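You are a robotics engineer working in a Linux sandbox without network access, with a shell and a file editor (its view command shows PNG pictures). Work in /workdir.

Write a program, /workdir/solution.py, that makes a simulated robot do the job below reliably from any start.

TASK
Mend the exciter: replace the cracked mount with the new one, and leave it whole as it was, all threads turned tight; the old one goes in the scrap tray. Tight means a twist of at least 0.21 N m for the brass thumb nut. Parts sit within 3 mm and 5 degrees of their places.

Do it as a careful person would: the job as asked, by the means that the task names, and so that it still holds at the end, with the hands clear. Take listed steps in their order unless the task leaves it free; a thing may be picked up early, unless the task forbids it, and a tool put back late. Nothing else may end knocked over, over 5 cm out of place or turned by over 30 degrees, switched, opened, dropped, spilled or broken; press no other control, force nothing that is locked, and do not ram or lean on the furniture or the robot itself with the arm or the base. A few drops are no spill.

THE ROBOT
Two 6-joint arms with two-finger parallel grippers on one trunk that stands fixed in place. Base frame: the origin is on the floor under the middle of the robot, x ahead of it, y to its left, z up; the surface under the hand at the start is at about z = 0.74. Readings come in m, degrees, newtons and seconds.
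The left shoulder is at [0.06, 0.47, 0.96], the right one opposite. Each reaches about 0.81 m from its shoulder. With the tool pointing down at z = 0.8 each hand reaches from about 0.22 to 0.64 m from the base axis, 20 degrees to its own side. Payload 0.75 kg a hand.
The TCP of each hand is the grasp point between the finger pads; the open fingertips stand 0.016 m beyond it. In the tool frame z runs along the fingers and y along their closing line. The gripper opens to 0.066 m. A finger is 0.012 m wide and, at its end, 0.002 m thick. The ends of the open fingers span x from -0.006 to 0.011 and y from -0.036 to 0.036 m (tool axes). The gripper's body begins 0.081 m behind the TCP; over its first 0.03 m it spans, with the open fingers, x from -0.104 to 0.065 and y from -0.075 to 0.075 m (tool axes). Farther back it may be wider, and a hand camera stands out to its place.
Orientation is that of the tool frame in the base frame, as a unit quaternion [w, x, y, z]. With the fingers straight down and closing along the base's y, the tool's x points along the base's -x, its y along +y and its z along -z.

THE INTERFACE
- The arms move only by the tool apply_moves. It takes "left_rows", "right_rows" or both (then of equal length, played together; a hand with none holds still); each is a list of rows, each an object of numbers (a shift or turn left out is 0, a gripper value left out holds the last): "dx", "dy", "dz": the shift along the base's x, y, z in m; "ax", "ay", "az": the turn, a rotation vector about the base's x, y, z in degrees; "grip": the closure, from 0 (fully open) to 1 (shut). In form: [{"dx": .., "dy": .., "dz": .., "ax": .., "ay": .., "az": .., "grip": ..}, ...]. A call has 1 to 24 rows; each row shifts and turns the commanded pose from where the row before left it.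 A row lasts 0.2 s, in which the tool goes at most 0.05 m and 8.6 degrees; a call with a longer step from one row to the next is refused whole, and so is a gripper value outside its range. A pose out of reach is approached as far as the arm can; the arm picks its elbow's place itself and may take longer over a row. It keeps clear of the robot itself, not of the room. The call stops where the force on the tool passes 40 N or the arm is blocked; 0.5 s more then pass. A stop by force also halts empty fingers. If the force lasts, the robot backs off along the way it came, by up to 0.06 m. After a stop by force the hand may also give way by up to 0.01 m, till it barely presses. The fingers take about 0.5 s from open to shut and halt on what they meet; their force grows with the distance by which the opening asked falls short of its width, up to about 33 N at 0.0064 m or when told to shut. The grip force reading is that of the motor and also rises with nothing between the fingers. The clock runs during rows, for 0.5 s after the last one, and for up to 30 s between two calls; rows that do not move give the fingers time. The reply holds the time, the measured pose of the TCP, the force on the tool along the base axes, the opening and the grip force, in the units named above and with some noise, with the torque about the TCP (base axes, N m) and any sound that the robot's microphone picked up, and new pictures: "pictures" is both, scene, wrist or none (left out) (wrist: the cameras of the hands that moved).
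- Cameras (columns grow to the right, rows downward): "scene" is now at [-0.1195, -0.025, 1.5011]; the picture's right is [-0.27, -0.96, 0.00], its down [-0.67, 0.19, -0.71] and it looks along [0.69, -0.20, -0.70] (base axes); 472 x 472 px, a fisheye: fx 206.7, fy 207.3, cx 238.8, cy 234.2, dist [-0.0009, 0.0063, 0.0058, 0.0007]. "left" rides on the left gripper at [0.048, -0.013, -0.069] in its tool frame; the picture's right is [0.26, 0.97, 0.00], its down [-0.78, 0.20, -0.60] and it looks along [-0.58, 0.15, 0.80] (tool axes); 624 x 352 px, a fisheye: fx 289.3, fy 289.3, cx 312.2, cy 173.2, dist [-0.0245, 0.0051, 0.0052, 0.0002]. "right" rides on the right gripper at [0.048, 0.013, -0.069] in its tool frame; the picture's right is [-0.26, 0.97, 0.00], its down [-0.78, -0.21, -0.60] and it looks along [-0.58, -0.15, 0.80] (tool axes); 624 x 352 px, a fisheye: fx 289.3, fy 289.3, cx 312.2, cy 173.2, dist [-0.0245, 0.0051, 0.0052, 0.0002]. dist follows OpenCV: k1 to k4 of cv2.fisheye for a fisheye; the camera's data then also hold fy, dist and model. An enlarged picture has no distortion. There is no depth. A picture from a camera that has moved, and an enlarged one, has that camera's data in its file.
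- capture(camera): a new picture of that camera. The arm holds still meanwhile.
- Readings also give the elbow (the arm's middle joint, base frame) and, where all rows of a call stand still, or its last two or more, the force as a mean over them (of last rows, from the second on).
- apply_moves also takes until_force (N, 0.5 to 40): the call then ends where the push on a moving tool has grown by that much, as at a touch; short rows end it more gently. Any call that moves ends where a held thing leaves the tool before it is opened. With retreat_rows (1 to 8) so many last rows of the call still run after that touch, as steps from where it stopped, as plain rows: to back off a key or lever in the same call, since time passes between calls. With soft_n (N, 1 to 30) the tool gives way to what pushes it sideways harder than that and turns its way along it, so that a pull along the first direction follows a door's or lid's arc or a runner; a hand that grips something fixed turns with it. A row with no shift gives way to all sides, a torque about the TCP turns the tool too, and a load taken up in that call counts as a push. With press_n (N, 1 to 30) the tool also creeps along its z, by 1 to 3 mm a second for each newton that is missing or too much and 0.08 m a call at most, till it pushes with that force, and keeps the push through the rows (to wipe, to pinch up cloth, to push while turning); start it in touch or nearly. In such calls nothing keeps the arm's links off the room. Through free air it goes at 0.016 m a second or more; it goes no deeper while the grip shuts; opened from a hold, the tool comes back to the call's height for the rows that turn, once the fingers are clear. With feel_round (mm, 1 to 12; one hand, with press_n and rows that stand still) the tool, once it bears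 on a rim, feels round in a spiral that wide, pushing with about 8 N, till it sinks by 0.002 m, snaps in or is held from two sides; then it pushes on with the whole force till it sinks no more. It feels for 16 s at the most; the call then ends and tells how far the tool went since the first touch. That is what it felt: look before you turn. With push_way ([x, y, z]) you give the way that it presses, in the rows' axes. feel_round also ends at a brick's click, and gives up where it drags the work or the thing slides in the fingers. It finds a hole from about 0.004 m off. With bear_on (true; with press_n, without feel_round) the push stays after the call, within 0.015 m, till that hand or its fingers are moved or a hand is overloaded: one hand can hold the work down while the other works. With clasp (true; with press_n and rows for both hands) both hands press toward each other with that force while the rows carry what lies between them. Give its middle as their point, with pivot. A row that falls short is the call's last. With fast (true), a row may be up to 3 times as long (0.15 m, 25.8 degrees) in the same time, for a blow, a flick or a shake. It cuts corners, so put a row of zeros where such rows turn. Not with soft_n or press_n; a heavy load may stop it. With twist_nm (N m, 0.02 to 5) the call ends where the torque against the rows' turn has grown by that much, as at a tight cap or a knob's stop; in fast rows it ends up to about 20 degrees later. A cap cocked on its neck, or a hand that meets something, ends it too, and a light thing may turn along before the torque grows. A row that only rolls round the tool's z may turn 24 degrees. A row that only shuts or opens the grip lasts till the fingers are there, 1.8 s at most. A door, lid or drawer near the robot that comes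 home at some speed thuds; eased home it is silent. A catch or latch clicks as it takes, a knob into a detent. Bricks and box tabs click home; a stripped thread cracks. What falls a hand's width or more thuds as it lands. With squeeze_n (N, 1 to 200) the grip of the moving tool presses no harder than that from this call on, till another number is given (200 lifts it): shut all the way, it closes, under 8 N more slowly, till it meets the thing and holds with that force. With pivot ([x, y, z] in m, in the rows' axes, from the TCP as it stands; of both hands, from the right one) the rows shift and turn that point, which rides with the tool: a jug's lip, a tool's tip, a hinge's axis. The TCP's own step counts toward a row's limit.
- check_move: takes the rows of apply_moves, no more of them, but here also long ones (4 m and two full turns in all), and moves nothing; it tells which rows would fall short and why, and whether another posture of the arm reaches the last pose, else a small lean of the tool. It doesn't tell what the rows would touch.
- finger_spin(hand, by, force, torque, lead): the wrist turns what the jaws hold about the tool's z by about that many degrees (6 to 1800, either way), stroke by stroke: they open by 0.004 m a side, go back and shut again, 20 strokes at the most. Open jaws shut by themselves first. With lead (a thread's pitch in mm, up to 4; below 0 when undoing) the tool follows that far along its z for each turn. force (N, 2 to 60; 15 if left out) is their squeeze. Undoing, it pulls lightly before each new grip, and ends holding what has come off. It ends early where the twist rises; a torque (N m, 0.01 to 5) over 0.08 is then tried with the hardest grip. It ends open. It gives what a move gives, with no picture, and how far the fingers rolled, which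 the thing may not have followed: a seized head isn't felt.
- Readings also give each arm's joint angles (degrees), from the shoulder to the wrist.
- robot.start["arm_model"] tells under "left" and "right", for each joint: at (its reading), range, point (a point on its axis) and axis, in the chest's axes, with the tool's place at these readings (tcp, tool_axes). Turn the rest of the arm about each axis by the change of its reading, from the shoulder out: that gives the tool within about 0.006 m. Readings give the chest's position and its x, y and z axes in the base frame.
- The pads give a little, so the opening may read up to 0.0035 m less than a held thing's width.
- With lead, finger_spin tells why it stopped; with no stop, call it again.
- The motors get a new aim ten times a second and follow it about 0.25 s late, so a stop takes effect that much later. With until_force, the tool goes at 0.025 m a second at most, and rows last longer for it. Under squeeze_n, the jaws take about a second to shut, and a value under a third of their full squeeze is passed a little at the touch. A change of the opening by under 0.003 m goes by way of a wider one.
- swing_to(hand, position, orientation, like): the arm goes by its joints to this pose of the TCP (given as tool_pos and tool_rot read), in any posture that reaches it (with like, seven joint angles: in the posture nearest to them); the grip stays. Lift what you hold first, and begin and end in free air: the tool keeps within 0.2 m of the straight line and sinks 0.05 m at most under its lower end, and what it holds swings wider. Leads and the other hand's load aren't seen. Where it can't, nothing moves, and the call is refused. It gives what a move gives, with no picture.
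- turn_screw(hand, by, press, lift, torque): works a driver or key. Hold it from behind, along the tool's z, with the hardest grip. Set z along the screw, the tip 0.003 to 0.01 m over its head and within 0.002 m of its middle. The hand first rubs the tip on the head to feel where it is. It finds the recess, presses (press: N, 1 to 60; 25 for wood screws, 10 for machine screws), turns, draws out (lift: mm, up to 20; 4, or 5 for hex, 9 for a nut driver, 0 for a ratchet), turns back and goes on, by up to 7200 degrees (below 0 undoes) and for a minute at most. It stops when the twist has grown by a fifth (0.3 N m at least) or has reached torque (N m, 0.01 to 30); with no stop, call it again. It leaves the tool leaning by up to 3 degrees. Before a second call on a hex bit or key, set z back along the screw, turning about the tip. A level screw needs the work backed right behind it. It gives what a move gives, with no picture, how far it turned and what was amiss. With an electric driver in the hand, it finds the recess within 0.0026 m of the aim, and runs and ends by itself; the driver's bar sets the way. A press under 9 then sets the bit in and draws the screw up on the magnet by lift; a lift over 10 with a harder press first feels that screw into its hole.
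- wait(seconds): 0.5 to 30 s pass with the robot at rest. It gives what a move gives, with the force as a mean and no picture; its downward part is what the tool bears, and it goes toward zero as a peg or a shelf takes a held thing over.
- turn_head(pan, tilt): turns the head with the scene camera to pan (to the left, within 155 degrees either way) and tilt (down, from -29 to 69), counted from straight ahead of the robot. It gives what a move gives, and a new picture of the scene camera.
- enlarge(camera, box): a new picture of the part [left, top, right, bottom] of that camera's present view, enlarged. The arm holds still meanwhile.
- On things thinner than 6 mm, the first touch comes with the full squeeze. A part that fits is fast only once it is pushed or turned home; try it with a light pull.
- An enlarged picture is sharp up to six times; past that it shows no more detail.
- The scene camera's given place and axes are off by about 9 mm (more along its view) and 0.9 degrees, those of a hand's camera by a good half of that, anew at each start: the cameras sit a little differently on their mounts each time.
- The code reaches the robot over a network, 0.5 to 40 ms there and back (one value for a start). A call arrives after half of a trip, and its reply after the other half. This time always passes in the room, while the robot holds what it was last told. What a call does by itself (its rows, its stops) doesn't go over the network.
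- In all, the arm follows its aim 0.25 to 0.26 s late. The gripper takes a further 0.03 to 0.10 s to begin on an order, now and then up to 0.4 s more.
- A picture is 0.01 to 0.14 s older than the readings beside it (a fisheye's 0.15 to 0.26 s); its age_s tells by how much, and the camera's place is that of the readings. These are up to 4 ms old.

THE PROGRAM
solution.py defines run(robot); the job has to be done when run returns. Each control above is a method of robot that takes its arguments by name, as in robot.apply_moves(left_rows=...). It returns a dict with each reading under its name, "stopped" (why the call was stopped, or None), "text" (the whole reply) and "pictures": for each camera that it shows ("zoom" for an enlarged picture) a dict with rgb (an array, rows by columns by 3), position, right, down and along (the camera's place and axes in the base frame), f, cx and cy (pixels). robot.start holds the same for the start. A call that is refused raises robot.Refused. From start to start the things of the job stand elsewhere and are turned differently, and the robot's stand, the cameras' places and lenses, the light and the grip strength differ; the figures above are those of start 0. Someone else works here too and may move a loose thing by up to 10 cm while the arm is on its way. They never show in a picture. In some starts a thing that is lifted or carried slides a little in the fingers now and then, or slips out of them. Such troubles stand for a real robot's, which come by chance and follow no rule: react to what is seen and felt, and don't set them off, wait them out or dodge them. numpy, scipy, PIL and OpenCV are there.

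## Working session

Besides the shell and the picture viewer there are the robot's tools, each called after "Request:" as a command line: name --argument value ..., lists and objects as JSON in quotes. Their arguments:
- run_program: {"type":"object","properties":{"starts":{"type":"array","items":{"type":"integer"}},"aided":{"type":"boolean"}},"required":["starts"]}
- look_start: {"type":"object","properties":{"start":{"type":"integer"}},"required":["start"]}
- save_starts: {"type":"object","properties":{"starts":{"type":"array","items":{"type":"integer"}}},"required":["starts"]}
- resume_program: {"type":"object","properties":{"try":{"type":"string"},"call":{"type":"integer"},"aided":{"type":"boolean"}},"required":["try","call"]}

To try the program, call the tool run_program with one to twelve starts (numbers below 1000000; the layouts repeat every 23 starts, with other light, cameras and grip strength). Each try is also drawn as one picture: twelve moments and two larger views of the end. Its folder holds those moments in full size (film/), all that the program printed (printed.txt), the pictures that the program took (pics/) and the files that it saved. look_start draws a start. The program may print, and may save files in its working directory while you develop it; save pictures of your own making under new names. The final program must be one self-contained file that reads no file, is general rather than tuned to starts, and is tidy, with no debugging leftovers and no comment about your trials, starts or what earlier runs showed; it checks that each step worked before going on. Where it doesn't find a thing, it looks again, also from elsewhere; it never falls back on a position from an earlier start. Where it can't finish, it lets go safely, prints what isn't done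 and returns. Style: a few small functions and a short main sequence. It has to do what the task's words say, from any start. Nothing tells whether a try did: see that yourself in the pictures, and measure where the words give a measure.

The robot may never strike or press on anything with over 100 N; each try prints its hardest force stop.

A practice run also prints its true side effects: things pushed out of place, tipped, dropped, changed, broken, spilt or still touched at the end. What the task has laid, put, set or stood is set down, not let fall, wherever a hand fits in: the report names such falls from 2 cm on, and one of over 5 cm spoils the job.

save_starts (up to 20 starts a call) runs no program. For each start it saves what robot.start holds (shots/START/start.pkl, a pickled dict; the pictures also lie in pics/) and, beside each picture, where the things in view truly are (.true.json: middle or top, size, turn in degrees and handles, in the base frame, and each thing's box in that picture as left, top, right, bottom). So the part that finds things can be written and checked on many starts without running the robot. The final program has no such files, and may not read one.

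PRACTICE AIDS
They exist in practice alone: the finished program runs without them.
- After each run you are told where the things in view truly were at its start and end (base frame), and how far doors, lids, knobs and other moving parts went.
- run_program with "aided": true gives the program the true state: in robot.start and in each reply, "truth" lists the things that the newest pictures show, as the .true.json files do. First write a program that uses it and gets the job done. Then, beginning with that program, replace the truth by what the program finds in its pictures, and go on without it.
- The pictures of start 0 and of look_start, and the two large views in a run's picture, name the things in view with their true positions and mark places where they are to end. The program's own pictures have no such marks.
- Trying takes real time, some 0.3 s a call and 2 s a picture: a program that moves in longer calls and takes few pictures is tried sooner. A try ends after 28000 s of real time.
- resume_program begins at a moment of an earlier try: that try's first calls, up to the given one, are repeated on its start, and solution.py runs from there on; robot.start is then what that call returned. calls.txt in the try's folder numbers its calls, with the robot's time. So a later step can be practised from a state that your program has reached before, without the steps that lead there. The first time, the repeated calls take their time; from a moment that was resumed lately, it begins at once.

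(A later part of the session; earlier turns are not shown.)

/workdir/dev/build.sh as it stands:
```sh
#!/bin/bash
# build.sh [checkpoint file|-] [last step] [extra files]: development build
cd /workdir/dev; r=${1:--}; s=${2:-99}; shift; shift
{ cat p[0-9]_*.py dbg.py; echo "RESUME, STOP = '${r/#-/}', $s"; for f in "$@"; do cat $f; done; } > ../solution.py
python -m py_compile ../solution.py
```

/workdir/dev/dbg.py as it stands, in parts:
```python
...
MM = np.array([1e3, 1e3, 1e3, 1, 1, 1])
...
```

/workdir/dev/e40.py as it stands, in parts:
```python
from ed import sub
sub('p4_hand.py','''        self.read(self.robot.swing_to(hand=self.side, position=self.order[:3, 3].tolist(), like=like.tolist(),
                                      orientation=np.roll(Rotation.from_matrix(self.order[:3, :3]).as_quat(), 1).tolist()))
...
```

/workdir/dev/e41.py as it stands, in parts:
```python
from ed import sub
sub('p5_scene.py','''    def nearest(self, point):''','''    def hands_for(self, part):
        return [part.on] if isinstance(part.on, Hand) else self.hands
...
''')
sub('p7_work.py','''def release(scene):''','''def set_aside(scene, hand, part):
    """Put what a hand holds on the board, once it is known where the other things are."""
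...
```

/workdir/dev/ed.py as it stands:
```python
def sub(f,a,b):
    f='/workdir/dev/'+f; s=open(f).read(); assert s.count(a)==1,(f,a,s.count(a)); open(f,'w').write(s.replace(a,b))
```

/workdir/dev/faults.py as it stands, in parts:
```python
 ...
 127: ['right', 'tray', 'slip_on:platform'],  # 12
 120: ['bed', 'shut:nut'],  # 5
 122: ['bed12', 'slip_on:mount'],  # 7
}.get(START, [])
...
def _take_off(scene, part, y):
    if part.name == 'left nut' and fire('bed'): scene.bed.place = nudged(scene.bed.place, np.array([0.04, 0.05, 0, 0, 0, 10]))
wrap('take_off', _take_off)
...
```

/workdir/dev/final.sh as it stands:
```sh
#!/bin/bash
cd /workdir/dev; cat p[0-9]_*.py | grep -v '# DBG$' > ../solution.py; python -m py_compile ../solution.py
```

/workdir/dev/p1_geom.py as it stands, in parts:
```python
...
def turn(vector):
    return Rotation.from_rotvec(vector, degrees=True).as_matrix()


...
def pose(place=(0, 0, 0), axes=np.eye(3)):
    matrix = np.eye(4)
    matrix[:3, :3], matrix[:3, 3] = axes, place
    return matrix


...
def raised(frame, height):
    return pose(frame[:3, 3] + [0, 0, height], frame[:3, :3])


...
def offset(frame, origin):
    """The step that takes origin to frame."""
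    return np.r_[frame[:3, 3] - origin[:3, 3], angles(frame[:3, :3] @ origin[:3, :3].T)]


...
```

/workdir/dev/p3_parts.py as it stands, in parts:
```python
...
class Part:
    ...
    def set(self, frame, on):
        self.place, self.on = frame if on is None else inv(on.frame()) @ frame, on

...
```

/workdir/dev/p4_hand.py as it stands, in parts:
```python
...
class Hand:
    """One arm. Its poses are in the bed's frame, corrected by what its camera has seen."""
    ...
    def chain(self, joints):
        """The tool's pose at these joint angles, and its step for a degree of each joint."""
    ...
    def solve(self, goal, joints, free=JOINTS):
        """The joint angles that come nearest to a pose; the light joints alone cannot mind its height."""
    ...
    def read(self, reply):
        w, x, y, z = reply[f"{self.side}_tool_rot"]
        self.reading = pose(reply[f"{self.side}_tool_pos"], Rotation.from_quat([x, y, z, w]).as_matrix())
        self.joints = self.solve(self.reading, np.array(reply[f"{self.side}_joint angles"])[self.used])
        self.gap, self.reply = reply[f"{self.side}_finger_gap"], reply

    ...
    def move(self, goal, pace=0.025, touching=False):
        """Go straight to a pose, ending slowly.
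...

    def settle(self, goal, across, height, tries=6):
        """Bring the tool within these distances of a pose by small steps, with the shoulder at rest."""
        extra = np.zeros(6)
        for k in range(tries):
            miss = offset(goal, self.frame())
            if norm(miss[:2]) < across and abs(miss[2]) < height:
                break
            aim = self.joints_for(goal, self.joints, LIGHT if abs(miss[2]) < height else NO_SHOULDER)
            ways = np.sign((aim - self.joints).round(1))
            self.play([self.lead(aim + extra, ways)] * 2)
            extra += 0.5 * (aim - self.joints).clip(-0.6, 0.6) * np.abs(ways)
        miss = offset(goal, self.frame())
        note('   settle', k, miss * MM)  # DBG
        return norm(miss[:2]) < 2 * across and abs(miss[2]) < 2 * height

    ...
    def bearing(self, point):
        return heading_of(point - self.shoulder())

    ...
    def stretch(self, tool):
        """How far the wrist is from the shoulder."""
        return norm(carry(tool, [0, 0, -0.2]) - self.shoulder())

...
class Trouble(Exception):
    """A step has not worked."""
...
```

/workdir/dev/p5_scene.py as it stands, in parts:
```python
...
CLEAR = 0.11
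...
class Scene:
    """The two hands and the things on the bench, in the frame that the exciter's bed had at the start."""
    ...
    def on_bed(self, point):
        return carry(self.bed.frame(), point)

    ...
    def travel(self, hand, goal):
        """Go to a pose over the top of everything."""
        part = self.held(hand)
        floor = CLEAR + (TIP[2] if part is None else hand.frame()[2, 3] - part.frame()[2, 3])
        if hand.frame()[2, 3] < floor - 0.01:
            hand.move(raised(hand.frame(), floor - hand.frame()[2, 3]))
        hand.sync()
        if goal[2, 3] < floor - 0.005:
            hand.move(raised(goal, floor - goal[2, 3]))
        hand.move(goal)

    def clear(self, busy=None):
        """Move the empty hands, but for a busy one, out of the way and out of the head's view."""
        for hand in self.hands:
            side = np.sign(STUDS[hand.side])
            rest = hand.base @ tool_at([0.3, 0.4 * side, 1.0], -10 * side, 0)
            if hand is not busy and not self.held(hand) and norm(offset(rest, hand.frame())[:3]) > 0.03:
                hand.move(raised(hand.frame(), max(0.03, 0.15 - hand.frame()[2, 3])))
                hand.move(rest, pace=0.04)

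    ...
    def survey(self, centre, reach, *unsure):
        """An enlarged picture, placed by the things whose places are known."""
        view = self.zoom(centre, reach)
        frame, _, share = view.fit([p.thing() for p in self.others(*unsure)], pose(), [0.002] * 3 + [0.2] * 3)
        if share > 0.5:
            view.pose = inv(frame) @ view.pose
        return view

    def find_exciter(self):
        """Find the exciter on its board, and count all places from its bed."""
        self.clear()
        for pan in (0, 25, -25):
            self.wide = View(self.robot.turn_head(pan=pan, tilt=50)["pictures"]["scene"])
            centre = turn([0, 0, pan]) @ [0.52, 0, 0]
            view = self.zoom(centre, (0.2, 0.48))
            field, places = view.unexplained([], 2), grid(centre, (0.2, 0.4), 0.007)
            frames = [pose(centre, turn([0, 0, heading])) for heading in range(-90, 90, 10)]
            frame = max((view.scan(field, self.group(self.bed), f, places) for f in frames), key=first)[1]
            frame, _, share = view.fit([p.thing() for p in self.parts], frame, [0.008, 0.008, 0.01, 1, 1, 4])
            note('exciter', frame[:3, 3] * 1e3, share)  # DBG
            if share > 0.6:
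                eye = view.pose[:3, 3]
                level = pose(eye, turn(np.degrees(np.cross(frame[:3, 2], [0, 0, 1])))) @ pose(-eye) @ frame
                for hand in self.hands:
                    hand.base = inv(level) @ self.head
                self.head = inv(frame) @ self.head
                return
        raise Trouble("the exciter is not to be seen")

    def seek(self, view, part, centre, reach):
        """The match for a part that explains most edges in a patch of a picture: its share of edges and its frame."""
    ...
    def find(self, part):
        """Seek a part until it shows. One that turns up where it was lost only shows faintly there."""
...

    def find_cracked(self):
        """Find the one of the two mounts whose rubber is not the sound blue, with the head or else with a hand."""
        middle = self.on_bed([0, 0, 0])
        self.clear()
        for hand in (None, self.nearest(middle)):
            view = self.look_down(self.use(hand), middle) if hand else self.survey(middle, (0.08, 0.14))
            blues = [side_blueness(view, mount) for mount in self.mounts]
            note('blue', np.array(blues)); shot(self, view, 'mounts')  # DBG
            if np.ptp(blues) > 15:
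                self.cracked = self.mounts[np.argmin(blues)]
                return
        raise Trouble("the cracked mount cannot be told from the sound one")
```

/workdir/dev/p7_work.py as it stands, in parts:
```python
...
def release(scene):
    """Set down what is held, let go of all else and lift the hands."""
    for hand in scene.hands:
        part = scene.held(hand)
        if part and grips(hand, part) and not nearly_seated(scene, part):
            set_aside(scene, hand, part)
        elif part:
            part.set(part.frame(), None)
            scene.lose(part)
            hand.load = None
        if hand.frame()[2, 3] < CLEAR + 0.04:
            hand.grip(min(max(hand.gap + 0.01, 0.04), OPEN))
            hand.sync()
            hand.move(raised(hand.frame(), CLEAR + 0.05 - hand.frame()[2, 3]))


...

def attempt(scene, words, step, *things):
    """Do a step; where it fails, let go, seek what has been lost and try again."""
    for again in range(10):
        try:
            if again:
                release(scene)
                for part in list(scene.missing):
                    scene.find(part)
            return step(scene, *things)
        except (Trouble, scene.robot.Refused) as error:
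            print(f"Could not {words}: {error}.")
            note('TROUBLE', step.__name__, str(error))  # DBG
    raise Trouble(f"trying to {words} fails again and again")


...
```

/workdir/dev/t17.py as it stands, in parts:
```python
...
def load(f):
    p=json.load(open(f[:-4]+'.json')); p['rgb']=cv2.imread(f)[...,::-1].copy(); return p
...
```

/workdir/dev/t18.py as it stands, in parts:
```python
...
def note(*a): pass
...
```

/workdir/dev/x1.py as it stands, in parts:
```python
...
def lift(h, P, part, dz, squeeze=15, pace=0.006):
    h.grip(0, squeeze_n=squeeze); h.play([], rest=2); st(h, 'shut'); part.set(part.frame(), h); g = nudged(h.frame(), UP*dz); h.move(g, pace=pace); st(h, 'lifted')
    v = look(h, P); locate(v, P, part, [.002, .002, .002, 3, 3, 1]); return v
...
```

```bash
cd /workdir/runs; cat 039_start122/printed.txt | head -30; grep -n "FAULT" 039_start122/notes.txt; n=$(grep -n "FAULT bed12" 039_start122/notes.txt | cut -d: -f1); sed -n "$n,+110p" 039_start122/notes.txt | grep -v "shot" | cut -c1-150
```

```text
FAULT slip_on:mount
Could not put on the new mount: injected.
FAULT bed12
Could not put on the platform: the platform is not where it was.
Could not put on the platform: a pose is out of the right arm's reach.
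Could not put on the platform: a pose is out of the right arm's reach.
Could not put on the platform: a pose is out of the right arm's reach.
Could not put on the platform: a pose is out of the right arm's reach.
Could not put on the platform: a pose is out of the right arm's reach.
Could not put on the platform: a pose is out of the right arm's reach.
Could not put on the platform: a pose is out of the right arm's reach.
Could not put on the platform: a pose is out of the right arm's reach.
Could not put on the platform: a pose is out of the right arm's reach.
FAILED put on the platform cene, k, None)
                            ~~~~~~~^^^^^^^^^^^^^^^^^^^^^
  File "solution.py", line 1374, in attempt
    raise Trouble(f"trying to {words} fails again and again")
<run_path>.Trouble: trying to put on the platform fails again and again

660:FAULT slip_on:mount
763:FAULT bed12
FAULT bed12
PLAN platform [21.7 21.8 79.2] 5.97 right 30 74.67 95.67
   mv l - short [-0.0 0.3 -0.1 -0.0 -0.1 -0.1] ways [-1.0 -1.0] dq [-4.4 -5.3] q3 54 sag [-1.5 -0.3 -0.3] fr [1.2 0.5 0.3] miss [0.5 -0.1 -2.1 0.1 -0.
   mv l - short [-0.2 0.1 -0.3 0.1 0.4 0.3] ways [-1.0 1.0] dq [-63.7 64.2] q3 118 sag [-1.5 -0.4 -0.2] fr [1.2 0.5 0.4] miss [0.2 0.5 1.0 -0.0 0.2 0.
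   mv r - short [-0.0 0.2 -0.2 0.3 -0.1 -0.2] ways [1.0 -1.0] dq [50.6 -30.2] q3 89 sag [-1.7 -0.4 0.0] fr [1.2 0.3 0.3] miss [1.4 0.7 -0.2 0.2 -0.1 -
   mv r - short [-0.0 0.1 0.0 0.1 -0.1 0.2] ways [1.0 1.0] dq [2.5 0.8] q3 90 sag [-1.6 -0.4 0.0] fr [1.2 0.3 0.3] miss [-0.0 -0.3 -1.0 0.1 0.2 -0.3] 
look right [0.5 0.7 0.2 -0.1 -0.1 -0.0] 0.77
  locate platform [-0.3 0.0 -0.1 -0.0 0.0 -0.1] -> [103.7 -219.5 -0.2] 0.86
   mv r - short [-0.0 -0.0 0.3 0.3 -0.3 -0.3] ways [1.0 -1.0] dq [4.5 -2.8] q3 88 sag [-1.6 -0.3 -0.0] fr [1.2 0.3 0.3] miss [-0.6 -0.2 -1.1 0.1 -0.0 
look right [0.3 0.5 0.3 0.0 -0.1 0.0] 0.78
  locate platform [0.1 0.0 0.2 -0.0 -0.0 -0.0] -> [103.7 -219.4 0.0] 0.73
   settle 1 [-0.4 -0.5 -39.0 -0.1 -0.3 -0.0]
   mv r - short [0.0 0.3 -0.4 -0.6 0.2 0.7] ways [1.0 1.0] dq [4.1 1.2] q3 88 sag [-1.6 -0.4 0.0] fr [1.3 0.2 0.3] miss [0.8 -0.1 -0.9 -0.1 0.2 -0.1] 
   settle 0 [0.8 -0.1 -0.9 -0.1 0.2 -0.1]
at r tip [105.2 -219.9 25.2] z [18.5 24.8] F [3.4 0.5 3.2] Tz 0.23 gap 55.30 0.00 q6 -98.2 t 966.9 
shut r tip [105.5 -220.0 25.1] z [18.6 24.8] F [1.8 -1.5 7.2] Tz 0.52 gap 40.30 32.70 q6 -98.4 t 968.2 
   mv r - short [-0.0 0.1 0.1 0.4 0.1 -0.2] ways [0.0 -1.0] dq [-0.1 -26.7] q3 62 sag [-1.6 -0.4 0.0] fr [1.3 0.2 0.3] miss [-1.2 0.6 -0.6 1.5 -19.3 -
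lifted r tip [101.8 -220.9 135.0] z [1.6 23.5] F [-7.0 -1.2 -8.4] Tz -0.17 gap 40.30 32.90 q6 -68.5 t 972.3 
look right [0.2 0.4 -0.1 0.0 0.1 0.0] 0.54
  locate platform [-0.5 -0.2 0.8 -0.1 0.3 -0.2] -> [91.5 -220.9 113.0] 0.72
   mv r - short [0.0 0.4 0.1 0.5 -0.2 0.0] ways [0.0 1.0] dq [-0.4 0.9] q3 63 sag [-1.6 -0.4 0.0] fr [1.3 0.2 0.3] miss [-0.8 1.5 -3.9 2.1 -5.7 -0.2] 
   mv r - short [0.0 -0.0 0.9 0.3 -0.5 -0.2] ways [0.0 1.0] dq [0.0 1.6] q3 65 sag [-1.6 -0.4 0.0] fr [1.3 0.2 0.3] miss [-2.4 -0.3 -4.2 1.4 -4.5 -0.2
look right [0.1 -0.1 -0.2 -0.1 -0.0 0.1] 0.75
  bed hidden
  locate platform [0.0 0.1 0.0 0.1 0.0 -0.0] -> [56.4 -100.4 105.7] 0.76
   mv r - short [-0.1 0.2 0.0 0.2 -0.2 -0.2] ways [0.0 1.0] dq [-0.2 2.7] q3 67 sag [-1.6 -0.4 0.0] fr [1.3 0.2 0.3] miss [0.6 0.1 -1.5 0.7 -1.1 -0.1]
   mv r S short [0.0 0.0 0.2 -0.0 -0.2 0.4] ways [0.0 1.0] dq [-0.0 4.0] q3 71 sag [-1.6 -0.4 0.0] fr [1.3 0.2 0.3] miss [-0.5 -0.2 -1.5 -0.6 1.4 -0.3
look right [-0.2 -0.1 -0.2 0.0 0.0 0.0] 0.72
  bed hidden
  locate platform [-0.1 -0.1 -0.0 -0.1 0.1 -0.1] -> [23.7 23.1 86.4] 0.67
   settle 1 [-0.6 0.4 -0.6 -0.6 1.7 0.1]
  WHERE [2.7 0.5 4.7] [-1.7 -0.4] -0.10 F [8.3 5.9 -4.1] gap 40.30 988.10
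   feel 0 [1.0 -1.1 -0.7 0.9 -2.2 -0.5] [0.0 0.0] [12.1 6.2 -2.3]
   feel 1 [-1.2 -1.9 -3.6 1.6 -1.3 -0.7] [-0.0 0.0] [12.5 7.6 -3.1]
look right [0.0 -0.4 -0.1 0.0 -0.0 0.1] 0.71
  bed hidden
  locate platform [-0.3 1.6 0.2 2.8 0.5 0.4] -> [22.0 23.2 76.0] 0.64
  WHERE [0.4 1.4 -3.1] [-1.2 -4.3] -0.31 F [10.9 7.6 -4.1] gap 40.30 990.70
   mv r - short [0.4 1.1 0.2 0.1 0.1 -0.7] ways [1.0 -1.0] dq [2.6 -3.7] q3 70 sag [-1.6 -0.4 0.0] fr [1.3 0.2 0.3] miss [-5.5 1.0 -12.9 -0.9 0.8 1.0]
look right [0.1 -0.0 0.2 -0.0 -0.0 0.0] 0.70
  bed hidden
  locate platform [-0.4 -1.2 3.6 4.0 -0.9 -1.3] -> [27.6 20.2 67.0] 0.35
  locate platform [-2.2 7.3 1.9 14.7 3.1 4.3] -> [25.7 28.7 65.3] 0.69
  WHERE [4.8 6.5 -13.9] [1.4 -15.5] 3.34 F [-12.4 -12.4 6.2] gap 40.30 994.90
   feel 0 [2.9 -2.1 -0.5 5.8 -5.1 -1.1] [0.0 0.0] [5.7 2.1 7.3]
   feel 1 [0.8 -2.1 -0.5 4.8 -5.5 -0.5] [-0.0 0.0] [12.9 8.4 0.9]
   feel 2 [-0.1 -1.6 -0.3 4.8 -5.4 -0.2] [0.0 -0.0] [-1.4 -3.4 -2.9]
   feel 3 [-0.2 -1.3 -0.3 4.9 -5.5 0.1] [0.2 0.3] [8.4 5.0 1.2]
   feel 4 [-0.0 -1.3 -0.3 4.8 -5.6 -0.1] [-0.7 -0.1] [6.7 2.4 -0.7]
   feel 5 [-0.1 -1.2 -0.3 5.1 -5.6 -0.0] [0.8 -0.5] [11.2 7.7 0.8]
   feel 6 [-0.5 -0.7 -0.5 5.2 -5.7 0.5] [-0.3 1.3] [11.1 7.4 1.2]
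   feel 7 [-1.2 -1.0 -0.2 5.1 -5.8 0.5] [-0.8 -1.5] [8.6 6.8 -1.9]
   feel 8 [-0.1 -1.4 -0.1 5.5 -6.0 -0.5] [1.9 0.7] [9.8 6.0 0.6]
   mv r - short [0.2 1.3 -0.0 -0.3 0.3 0.1] ways [1.0 -1.0] dq [4.8 -10.7] q3 61 sag [-1.6 -0.4 0.0] fr [1.3 0.2 0.3] miss [-3.3 -1.2 -13.5 -1.2 0.9 0
look right [0.2 -0.2 0.1 0.0 0.0 -0.1] 0.62
  bed hidden
  locate platform [0.2 0.0 2.1 -0.6 -1.5 0.6] -> [25.9 23.6 66.0] 0.23
  locate platform [-1.6 7.1 2.4 14.6 1.8 5.1] -> [24.1 30.7 66.3] 0.75
  WHERE [3.4 8.6 -12.8] [-0.0 -15.6] 4.64 F [-3.4 -4.7 7.5] gap 40.30 1007.60
   feel 0 [-1.6 -1.9 1.2 8.1 -6.9 -0.5] [0.0 0.0] [9.0 6.8 -1.5]
   feel 1 [-1.6 -1.8 1.1 8.1 -7.3 -0.2] [-0.0 0.0] [10.9 8.1 2.6]
   feel 2 [-1.5 -1.7 1.2 8.3 -7.5 0.0] [0.0 -0.0] [12.6 12.1 1.9]
   feel 3 [-1.5 -1.5 1.2 8.3 -7.8 0.2] [0.2 0.3] [2.0 2.0 -0.5]
   feel 4 [-1.4 -1.6 1.2 8.6 -7.9 0.2] [-0.7 -0.1] [8.7 8.3 3.4]
   feel 5 [-1.4 -1.5 1.3 8.7 -8.0 0.3] [0.8 -0.5] [4.2 5.7 0.0]
   feel 6 [-1.0 -0.9 1.1 8.7 -8.3 0.5] [-0.3 1.3] [7.3 5.9 2.8]
   feel 7 [-1.9 -2.9 -2.9 8.9 -7.7 0.7] [-0.8 -1.5] [2.6 3.3 -5.0]
   feel 8 [-1.1 -3.0 -6.8 9.6 -8.5 -0.7] [1.9 0.7] [8.5 6.8 -1.8]
   mv r - short [0.3 0.7 -0.1 -0.3 0.4 -0.2] ways [1.0 -1.0] dq [10.8 -22.5] q3 43 sag [-1.6 -0.4 0.0] fr [1.3 0.2 0.3] miss [-2.9 -0.1 -6.7 -1.0 0.4 
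look right [0.1 -0.6 -0.2 -0.1 0.1 -0.3] 0.50
  bed hidden
  locate platform [1.9 0.9 -2.1 4.3 -2.8 3.5] -> [26.5 22.8 54.6] 0.30
  locate platform [0.3 7.0 0.5 15.2 -1.4 5.7] -> [24.9 28.9 57.2] 0.43
TROUBLE put_on the platform is not where it was
SPOT platform 14.84 [120.0 -180.0] -15.00
   mv r - short [-0.0 0.3 -1.3 -0.4 0.9 -0.1] ways [0.0 -1.0] dq [-0.3 -9.1] q3 33 sag [-1.6 -0.4 0.0] fr [1.3 0.2 0.3] miss [1.7 -0.7 3.7 0.5 -1.0 -0
   mv r - short [0.1 -0.5 -0.4 -0.4 0.6 0.3] ways [0.0 0.0] dq [0.5 -0.6] q3 33 sag [-1.6 -0.4 0.0] fr [1.3 0.2 0.3] miss [0.0 -0.8 7.5 3.2 -7.6 -0.3]
   mv r - short [-0.2 -0.4 0.7 -0.1 -0.0 0.2] ways [0.0 1.0] dq [0.4 15.5] q3 49 sag [-1.6 -0.4 0.0] fr [1.3 0.2 0.3] miss [-1.4 -2.7 0.3 2.4 -4.3 -0.
look right [0.7 0.5 -0.6 -0.0 -0.0 -0.0] 0.70
  locate platform [0.1 3.0 0.4 7.6 -1.1 2.4] -> [119.2 -175.5 19.7] 0.39
  locate platform [2.6 6.8 1.1 13.8 -5.8 3.4] -> [121.8 -171.6 20.4] 0.79
   mv r - short [0.1 0.7 -0.5 -0.4 0.5 -0.3] ways [1.0 -1.0] dq [12.0 -18.3] q3 30 sag [-1.6 -0.4 0.0] fr [1.3 0.2 0.3] miss [-1.1 -1.7 -4.0 -0.8 0.5 
down r tip [122.4 -183.8 23.5] z [8.1 -20.4] F [-14.5 -8.0 -0.4] Tz 0.10 gap 40.30 33.30 q6 -37.7 t 1038.5 
  part [1.3 2.2 0.0] 0.90
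   mv r - short [0.0 -0.1 0.1 -0.2 -0.1 -0.2] ways [-1.0 -1.0] dq [-2.4 -3.7] q3 26 sag [-1.6 -0.4 -0.0] fr [1.3 0.2 0.3] miss [0.3 -0.4 0.6 -0.2 -0.1
look right [-0.9 -0.2 0.7 0.0 0.1 -0.1] 0.79
  locate platform [-0.5 -0.5 -0.1 0.0 -0.0 -0.5] -> [120.8 -178.3 -0.1] 0.87
TROUBLE put_on a pose is out of the right arm's reach
TROUBLE put_on a pose is out of the right arm's reach
TROUBLE put_on a pose is out of the right arm's reach
TROUBLE put_on a pose is out of the right arm's reach
TROUBLE put_on a pose is out of the right arm's reach
TROUBLE put_on a pose is out of the right arm's reach
TROUBLE put_on a pose is out of the right arm's reach
TROUBLE put_on a pose is out of the right arm's reach
TROUBLE put_on a pose is out of the right arm's reach
Traceback (most recent call last):
  File "solution.py", line 1476, in run
    note('STEP', k, words); attempt(scene, words, *step); dump(scene, k, None)
                            ~~~~~~~^^^^^^^^^^^^^^^^^^^^^
```

```bash
cd /workdir/runs; cat 039_start120/printed.txt | head -30; n=$(grep -n "FAULT bed" 039_start120/notes.txt | cut -d: -f1); sed -n "$n,+100p" 039_start120/notes.txt | grep -v "shot\|  mv" | cut -c1-150
```

```text
FAULT shut:nut
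Could not take off the right nut: injected.
FAULT bed
Could not put the cracked mount in the tray: the left mount is not where it was.
Could not put the cracked mount in the tray: the left mount is not where it was.
Could not put on the new mount: the new mount is not where it was.
Could not put on the platform: the platform is not where it was.
Could not put on the platform: the platform is not to be seen.
Could not put on the platform: the platform is not to be seen.
Could not put on the platform: the platform is not to be seen.
Could not put on the platform: the platform is not to be seen.
Could not put on the platform: the platform is not to be seen.
Could not put on the platform: the platform is not to be seen.
Could not put on the platform: the platform is not to be seen.
Could not put on the platform: the platform is not to be seen.
Could not put on the platform: the platform is not to be seen.
FAILED put on the platform cene, k, None)
                            ~~~~~~~^^^^^^^^^^^^^^^^^^^^^
  File "solution.py", line 1374, in attempt
    raise Trouble(f"trying to {words} fails again and again")
<run_path>.Trouble: trying to put on the platform fails again and again

FAULT bed
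cal left 0.79
look left [0.0 69.3 6.6 1.4 2.0 6.2] 0.56
look left [6.8 7.0 -0.6 -0.8 0.2 -0.4] 0.67
  locate bed [-3.3 1.8 0.2 0.0 -0.0 0.1] -> [36.7 52.6 0.3] 0.82
look left [0.4 0.1 -1.4 -0.2 -0.0 0.1] 0.65
  locate bed [-0.1 0.0 0.1 0.0 -0.0 -0.1] -> [36.6 52.6 0.4] 0.76
   settle 0 [-0.0 1.2 -15.2 0.6 0.9 -0.2]
   settle 4 [0.2 -0.4 1.6 -0.2 -0.5 0.1]
at l tip [21.7 130.5 66.7] z [-0.5 0.2] F [-7.6 6.5 -2.7] Tz 0.00 gap 44.00 0.10 q6 1.2 t 477.5 
   settle 0 [-0.8 0.4 0.1 -0.1 -0.2 -0.3]
  stroke l tip [24.2 130.6 68.3] z [-0.1 -0.2] F [-19.5 17.2 -3.7] Tz -0.05 gap 27.00 33.00 q6 25.7 t 481.2 
     TRUE bed [491.0 26.0] -91.00 nut 821.00 49.00
   settle 2 [1.2 -0.4 -0.2 -0.8 -0.8 0.3]
  stroke l tip [23.7 131.6 69.0] z [0.0 0.2] F [3.8 -2.8 4.0] Tz -0.04 gap 27.40 9.00 q6 50.1 t 487.6 
     TRUE bed [491.0 26.0] -91.00 nut 821.00 161.00
   settle 0 [0.3 -1.2 0.1 -0.7 -0.6 -1.6]
  stroke l tip [22.8 131.4 69.2] z [-0.2 0.2] F [-1.5 0.9 0.2] Tz -0.01 gap 27.30 9.10 q6 51.8 t 492.2 
     TRUE bed [491.0 26.0] -91.00 nut 821.00 254.00
   settle 0 [-0.4 -0.6 -0.8 -0.6 -0.6 -0.8]
  stroke l tip [24.1 131.5 69.8] z [0.1 0.1] F [0.4 -1.0 -0.3] Tz -0.05 gap 27.50 9.00 q6 50.8 t 496.9 
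     TRUE bed [492.0 26.0] -91.00 nut 822.00 343.00
   settle 0 [-1.4 -0.4 -2.5 -0.5 -0.4 -1.2]
  stroke l tip [24.5 131.5 69.5] z [0.2 0.0] F [0.4 1.4 1.4] Tz -0.05 gap 27.30 8.80 q6 51.0 t 501.8 
     TRUE bed [492.0 26.0] -91.00 nut 822.00 73.00
   settle 5 [-1.9 0.4 3.0 -0.1 0.2 -0.4]
  stroke l tip [23.3 131.3 64.3] z [-0.0 -0.0] F [-12.0 11.6 -1.1] Tz -0.06 gap 27.50 9.80 q6 51.4 t 512.8 
     TRUE bed [492.0 25.0] -92.00 nut 822.00 164.00
  locate bed [1.4 -0.0 0.1 0.0 0.0 -0.4] -> [38.0 52.6 0.5] 0.74
look left [0.0 0.1 -0.2 -0.1 0.0 -0.0] 0.60
  locate bed [0.0 0.0 0.0 0.0 0.0 0.0] -> [38.0 52.6 0.5] 0.73
  locate left nut [-0.2 -0.1 1.9 -0.0 -0.0 -0.0] -> [24.7 129.5 63.3] 0.74
  GAUGE left nut 1.90
   settle 3 [1.9 0.4 0.6 -0.3 -0.8 0.3]
  stroke l tip [22.5 130.9 69.0] z [-0.5 -0.2] F [-1.8 2.3 0.0] Tz -0.01 gap 27.30 8.90 q6 50.1 t 523.1 
     TRUE bed [492.0 25.0] -92.00 nut 822.00 253.00
   settle 1 [-1.4 0.8 0.1 0.0 0.1 -0.2]
  stroke l tip [27.3 132.0 69.5] z [0.6 -0.3] F [-11.4 10.6 0.3] Tz -0.01 gap 27.20 8.40 q6 50.3 t 529.0 
     TRUE bed [492.0 25.0] -92.00 nut 823.00 343.00
   settle 0 [-0.7 1.4 0.1 -0.1 0.0 -1.2]
  stroke l tip [26.2 131.8 66.9] z [0.4 -0.3] F [-9.6 9.7 -0.2] Tz 0.01 gap 27.50 9.40 q6 51.4 t 533.7 
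     TRUE bed [492.0 25.0] -92.00 nut 823.00 75.00
   settle 0 [0.4 0.1 0.8 -0.3 -0.2 -0.9]
  stroke l tip [26.8 131.8 69.6] z [0.5 -0.3] F [-1.1 3.2 2.0] Tz -0.03 gap 27.40 9.60 q6 50.8 t 538.4 
     TRUE bed [493.0 25.0] -92.00 nut 823.00 164.00
   settle 0 [-0.7 0.2 0.2 -0.2 0.0 -1.4]
  stroke l tip [26.2 131.7 69.4] z [0.4 -0.3] F [-6.1 6.5 -0.1] Tz -0.07 gap 27.30 9.00 q6 51.2 t 543.1 
     TRUE bed [493.0 25.0] -92.00 nut 824.00 255.00
  locate bed [0.8 0.2 -0.0 0.0 0.0 -0.3] -> [38.9 52.8 0.5] 0.79
look left [0.2 0.1 -0.2 -0.1 0.0 -0.1] 0.64
  locate bed [0.0 0.0 0.0 0.0 -0.0 0.0] -> [38.9 52.8 0.6] 0.77
  locate left nut [-0.0 0.0 1.4 -0.0 -0.0 -0.0] -> [26.0 129.9 64.7] 0.81
  GAUGE left nut 3.27
   settle 0 [0.2 1.4 -0.5 -0.2 0.1 0.1]
  stroke l tip [26.9 131.7 68.4] z [0.5 -0.3] F [-14.3 15.1 -2.0] Tz -0.04 gap 27.20 9.30 q6 50.0 t 551.0 
     TRUE bed [493.0 25.0] -92.00 nut 824.00 343.00
   settle 0 [1.0 0.8 1.6 -0.3 -0.1 -1.4]
  stroke l tip [27.0 132.0 68.9] z [0.4 -0.3] F [-14.6 16.2 -2.6] Tz -0.02 gap 27.70 9.30 q6 51.1 t 555.7 
     TRUE bed [493.0 25.0] -92.00 nut 824.00 75.00
   settle 0 [0.9 0.2 1.3 -0.4 -0.1 -1.6]
  stroke l tip [27.1 131.4 68.8] z [0.4 -0.3] F [10.8 -7.6 7.3] Tz -0.01 gap 27.40 9.10 q6 51.2 t 560.4 
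     TRUE bed [493.0 25.0] -92.00 nut 825.00 165.00
   settle 0 [0.6 0.8 1.4 -0.4 -0.1 -1.4]
  stroke l tip [27.5 131.6 68.8] z [0.5 -0.6] F [5.0 -2.8 2.0] Tz -0.04 gap 27.50 10.10 q6 51.3 t 564.9 
     TRUE bed [493.0 25.0] -92.00 nut 825.00 255.00
   settle 2 [1.8 0.0 1.4 -0.4 -0.3 -0.3]
  stroke l tip [25.8 131.5 72.4] z [-0.1 -0.6] F [-18.3 17.3 -2.5] Tz -0.08 gap 27.50 9.00 q6 50.6 t 572.0 
     TRUE bed [493.0 25.0] -92.00 nut 825.00 344.00
  locate bed [0.5 -0.2 0.0 0.0 0.0 -0.3] -> [39.4 52.6 0.6] 0.79
look left [-0.1 0.0 -0.1 -0.0 -0.1 -0.0] 0.64
  locate bed [-0.0 -0.0 0.0 0.0 0.0 0.0] -> [39.3 52.6 0.6] 0.79
  locate left nut [-0.1 0.1 1.4 -0.0 -0.0 0.0] -> [26.8 129.7 66.2] 0.79
  GAUGE left nut 4.71
   settle 0 [0.1 0.5 -2.0 0.1 -0.0 -0.2]
  stroke l tip [26.4 131.5 71.4] z [0.1 -0.6] F [-16.7 14.4 -3.2] Tz -0.04 gap 27.30 9.00 q6 49.9 t 580.4 
     TRUE bed [493.0 25.0] -92.00 nut 826.00 73.00
   settle 3 [-0.8 0.7 -2.2 -0.2 0.3 0.0]
  stroke l tip [30.7 132.0 72.4] z [1.2 -0.6] F [14.5 -10.0 6.1] Tz -0.03 gap 27.50 9.10 q6 50.2 t 587.7 
     TRUE bed [494.0 25.0] -92.00 nut 826.00 164.00
   settle 0 [-1.9 0.2 -1.5 -0.0 0.9 -1.2]
  stroke l tip [29.1 131.7 71.8] z [1.1 -0.7] F [-4.6 5.3 0.2] Tz -0.06 gap 27.60 9.20 q6 51.8 t 592.8 
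     TRUE bed [494.0 25.0] -92.00 nut 826.00 255.00
   settle 3 [0.1 0.3 1.9 0.3 0.5 -0.2]
  stroke l tip [29.2 131.3 68.1] z [0.9 -0.8] F [6.0 -3.2 2.7] Tz -0.04 gap 27.50 9.30 q6 51.0 t 600.3 
     TRUE bed [494.0 25.0] -93.00 nut 827.00 345.00
   settle 3 [1.4 1.1 1.8 0.1 0.1 -0.2]
  stroke l tip [27.2 131.2 68.9] z [0.7 -0.8] F [-0.1 -0.2 0.9] Tz -0.06 gap 27.40 9.40 q6 50.2 t 607.6 
     TRUE bed [494.0 25.0] -93.00 nut 827.00 75.00
  locate bed [1.2 -0.1 0.0 0.0 0.0 -0.5] -> [40.5 52.5 0.6] 0.78
look left [-0.0 0.2 -0.3 -0.2 -0.1 -0.0] 0.63
```

```bash
cd /workdir/dev; mkdir -p bak039; cp p[0-9]_*.py bak039/; cat ed.py; cat > e42.py <<'EOF'
from ed import sub
sub('p4_hand.py', '''        self.joints = self.solve(self.reading, np.array(reply[f"{self.side}_joint angles"])[self.used])
''', '''        self.joints = np.array(reply[f"{self.side}_joint angles"])[self.used]
        with suppress(Trouble):
            self.joints = self.solve(self.reading, self.joints)
''')
sub('p4_hand.py', '''    def settle(self, goal, across, height, tries=6):
''', '''    def lift(self, height):
        """Raise the tool, drawing it in toward the shoulder where the arm would be stretched too far."""
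        goal = raised(self.frame(), height)
        inward = 1.2 * max(self.stretch(goal) - 0.59, 0)
        self.move(pose(turn([0, 0, self.bearing(goal[:3, 3])]) @ [-inward, 0, 0]) @ goal)

    def settle(self, goal, across, height, tries=6):
''')
sub('p5_scene.py', '''            hand.move(raised(hand.frame(), floor - hand.frame()[2, 3]))
''', '''            hand.lift(floor - hand.frame()[2, 3])
''')
sub('p5_scene.py', '''                hand.move(raised(hand.frame(), max(0.03, 0.15 - hand.frame()[2, 3])))
''', '''                hand.lift(max(0.03, 0.15 - hand.frame()[2, 3]))
''')
sub('p7_work.py', '''            hand.move(raised(hand.frame(), CLEAR + 0.05 - hand.frame()[2, 3]))
''', '''            hand.lift(CLEAR + 0.05 - hand.frame()[2, 3])
''')
sub('p5_scene.py', '''                return
        raise Trouble("the exciter is not to be seen")
''', '''                return
        self.wide = None
        raise Trouble("the exciter is not to be seen")
''')
sub('p5_scene.py', '''    def find_cracked(self):
''', '''    def check_bed(self):
        """See from the head whether the bed has been moved."""
        centre = self.on_bed([0, 0, 0])
        self.clear()
        share, frame = self.seek(self.survey(centre, (0.17, 0.24), self.bed), self.bed, centre, (0.11, 0.11))
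        note('check_bed', share, offset(frame, self.bed.frame()) * MM)  # DBG
        if share > 0.6:
            self.bed.set(frame, None)

    def find_cracked(self):
''')
sub('p7_work.py', '''def attempt(scene, words, step, *things):
    """Do a step; where it fails, let go, seek what has been lost and try again."""
    for again in range(10):
        try:
            if again:
                release(scene)
                for part in list(scene.missing):
                    scene.find(part)
            return step(scene, *things)
''', '''def recover(scene, failures):
    """Let go and seek what has been lost. A step that keeps failing may mean that the bed has been moved."""
    release(scene)
    if failures > 1 and scene.wide:
        scene.check_bed()
    for part in list(scene.missing):
        scene.find(part)


def attempt(scene, words, step, *things):
    """Do a step; where it fails, recover and try again."""
    for failures in range(10):
        try:
            if failures:
                recover(scene, failures)
            return step(scene, *things)
''')
EOF
python e42.py; git diff --stat 2>/dev/null; grep -n "def lift" -A6 p4_hand.py
```

```text
def sub(f,a,b):
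    f='/workdir/dev/'+f; s=open(f).read(); assert s.count(a)==1,(f,a,s.count(a)); open(f,'w').write(s.replace(a,b))
141:    def lift(self, height):
142-        """Raise the tool, drawing it in toward the shoulder where the arm would be stretched too far."""
143-        goal = raised(self.frame(), height)
144-        inward = 1.2 * max(self.stretch(goal) - 0.59, 0)
145-        self.move(pose(turn([0, 0, self.bearing(goal[:3, 3])]) @ [-inward, 0, 0]) @ goal)
146-
147-    def settle(self, goal, across, height, tries=6):
```

```bash
cd /workdir/dev; cat > t19.py <<'EOF'
# offline: clear() from all saved start poses, and from made-up ones at the edge of reach
import json, pickle, sys, glob, os
for f in sorted(glob.glob('p[0-9]_*.py')): exec(open(f).read())
np.set_printoptions(precision=3, suppress=True, linewidth=170)
def note(*a): pass
MM=1
class R: pass
def fake(self, orders, **o):
    for order in orders:
        if np.ndim(order): self.joints = self.solve(order, self.joints); self.order = order
    return True
Hand.play = fake; Hand.lead = lambda self, joints, ways=0: self.chain(joints)[0]; Hand.learn = lambda *a: None
for s in sorted(map(int, os.listdir('/workdir/shots'))):
    r=R(); r.start=pickle.load(open(f'/workdir/shots/{s}/start.pkl','rb'))
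    sc=Scene(r); sc.clear()
print('saved starts ok')
for q3 in (25, 20, 15, 12, 11, 10, 6, 3):
  for q2 in (30, 44, 55):
    sc=Scene(r); h=sc.hands[1]; r.start=pickle.load(open('/workdir/shots/127/start.pkl','rb')); sc=Scene(r); h=sc.hands[1]
    j=h.joints.copy(); j[4]+=(j[2]-q3)+(j[1]-q2); j[1]=q2; j[2]=q3; h.joints=j
    a=h.frame()[:3,3]; s0=h.stretch(h.frame())
    try: sc.clear(); print(q2,q3,a,round(s0,3),'ok',h.joints.round())
    except Trouble as e: print(q2,q3,a,round(s0,3),e)
EOF
python t19.py
```

```text
saved starts ok
30 25 [ 0.304 -0.099  0.41 ] 0.602 ok [ 16. -20. 119.   0.  81.   6.]
44 25 [ 0.35  -0.028  0.29 ] 0.602 ok [ 16. -20. 119.   0.  81.   6.]
55 25 [0.374 0.008 0.184] 0.601 ok [ 16. -20. 119.   0.  81.   6.]
30 20 [ 0.295 -0.112  0.431] 0.604 ok [ 16. -20. 119.   0.  81.   6.]
44 20 [ 0.344 -0.037  0.314] 0.604 ok [ 16. -20. 119.   0.  81.   6.]
55 20 [0.371 0.004 0.209] 0.604 ok [ 16. -20. 119.   0.  81.   6.]
30 15 [ 0.285 -0.127  0.45 ] 0.606 ok [ 16. -20. 119.   0.  81.   6.]
44 15 [ 0.337 -0.048  0.337] 0.606 ok [ 16. -20. 119.   0.  81.   6.]
55 15 [ 0.366 -0.003  0.234] 0.606 ok [ 16. -20. 119.   0.  81.   6.]
30 12 [ 0.279 -0.136  0.461] 0.606 ok [ 16. -20. 119.   0.  81.   6.]
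44 12 [ 0.332 -0.055  0.35 ] 0.606 ok [ 16. -20. 119.   0.  81.   6.]
55 12 [ 0.363 -0.008  0.249] 0.606 ok [ 16. -20. 119.   0.  81.   6.]
30 11 [ 0.277 -0.14   0.465] 0.606 ok [ 16.  86. -96.  -0. 190.   6.]
44 11 [ 0.331 -0.057  0.355] 0.606 ok [ 16.  86. -96.  -0. 190.   6.]
55 11 [ 0.362 -0.01   0.253] 0.606 ok [  16.   86.  -96. -180.  170. -174.]
30 10 [ 0.275 -0.143  0.468] 0.606 ok [ 16.  86. -96.  -0. 190.   6.]
44 10 [ 0.329 -0.06   0.359] 0.606 ok [ 16.  86. -96.  -0. 190.   6.]
55 10 [ 0.361 -0.011  0.258] 0.606 ok [  16.   86.  -96. -180.  170. -174.]
30 6 [ 0.266 -0.157  0.481] 0.605 ok [  16.   86.  -96. -180.  170. -174.]
44 6 [ 0.322 -0.07   0.375] 0.605 ok [ 16.  86. -96.  -0. 190.   6.]
55 6 [ 0.356 -0.019  0.277] 0.605 ok [ 16.  86. -96.  -0. 190.   6.]
30 3 [ 0.258 -0.168  0.49 ] 0.604 ok [  16.   86.  -96. -180.  170. -174.]
44 3 [ 0.316 -0.079  0.387] 0.604 ok [ 16.  86. -96.  -0. 190.   6.]
55 3 [ 0.351 -0.026  0.29 ] 0.604 ok [ 16.  86. -96.  -0. 190.   6.]
```

```bash
cd /workdir/dev; sed -i "s/if part.name == 'left nut' and fire('bed')/if part.name == 'left bush' and fire('bed')/; s/120: \['bed', 'shut:nut'\]/120: ['bed']/; s/122: \['bed12', 'slip_on:mount'\]/122: ['bed12']/" faults.py; ./build.sh - 99 faults.py; cp ../solution.py build040.txt
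```

```text
(no output)
```

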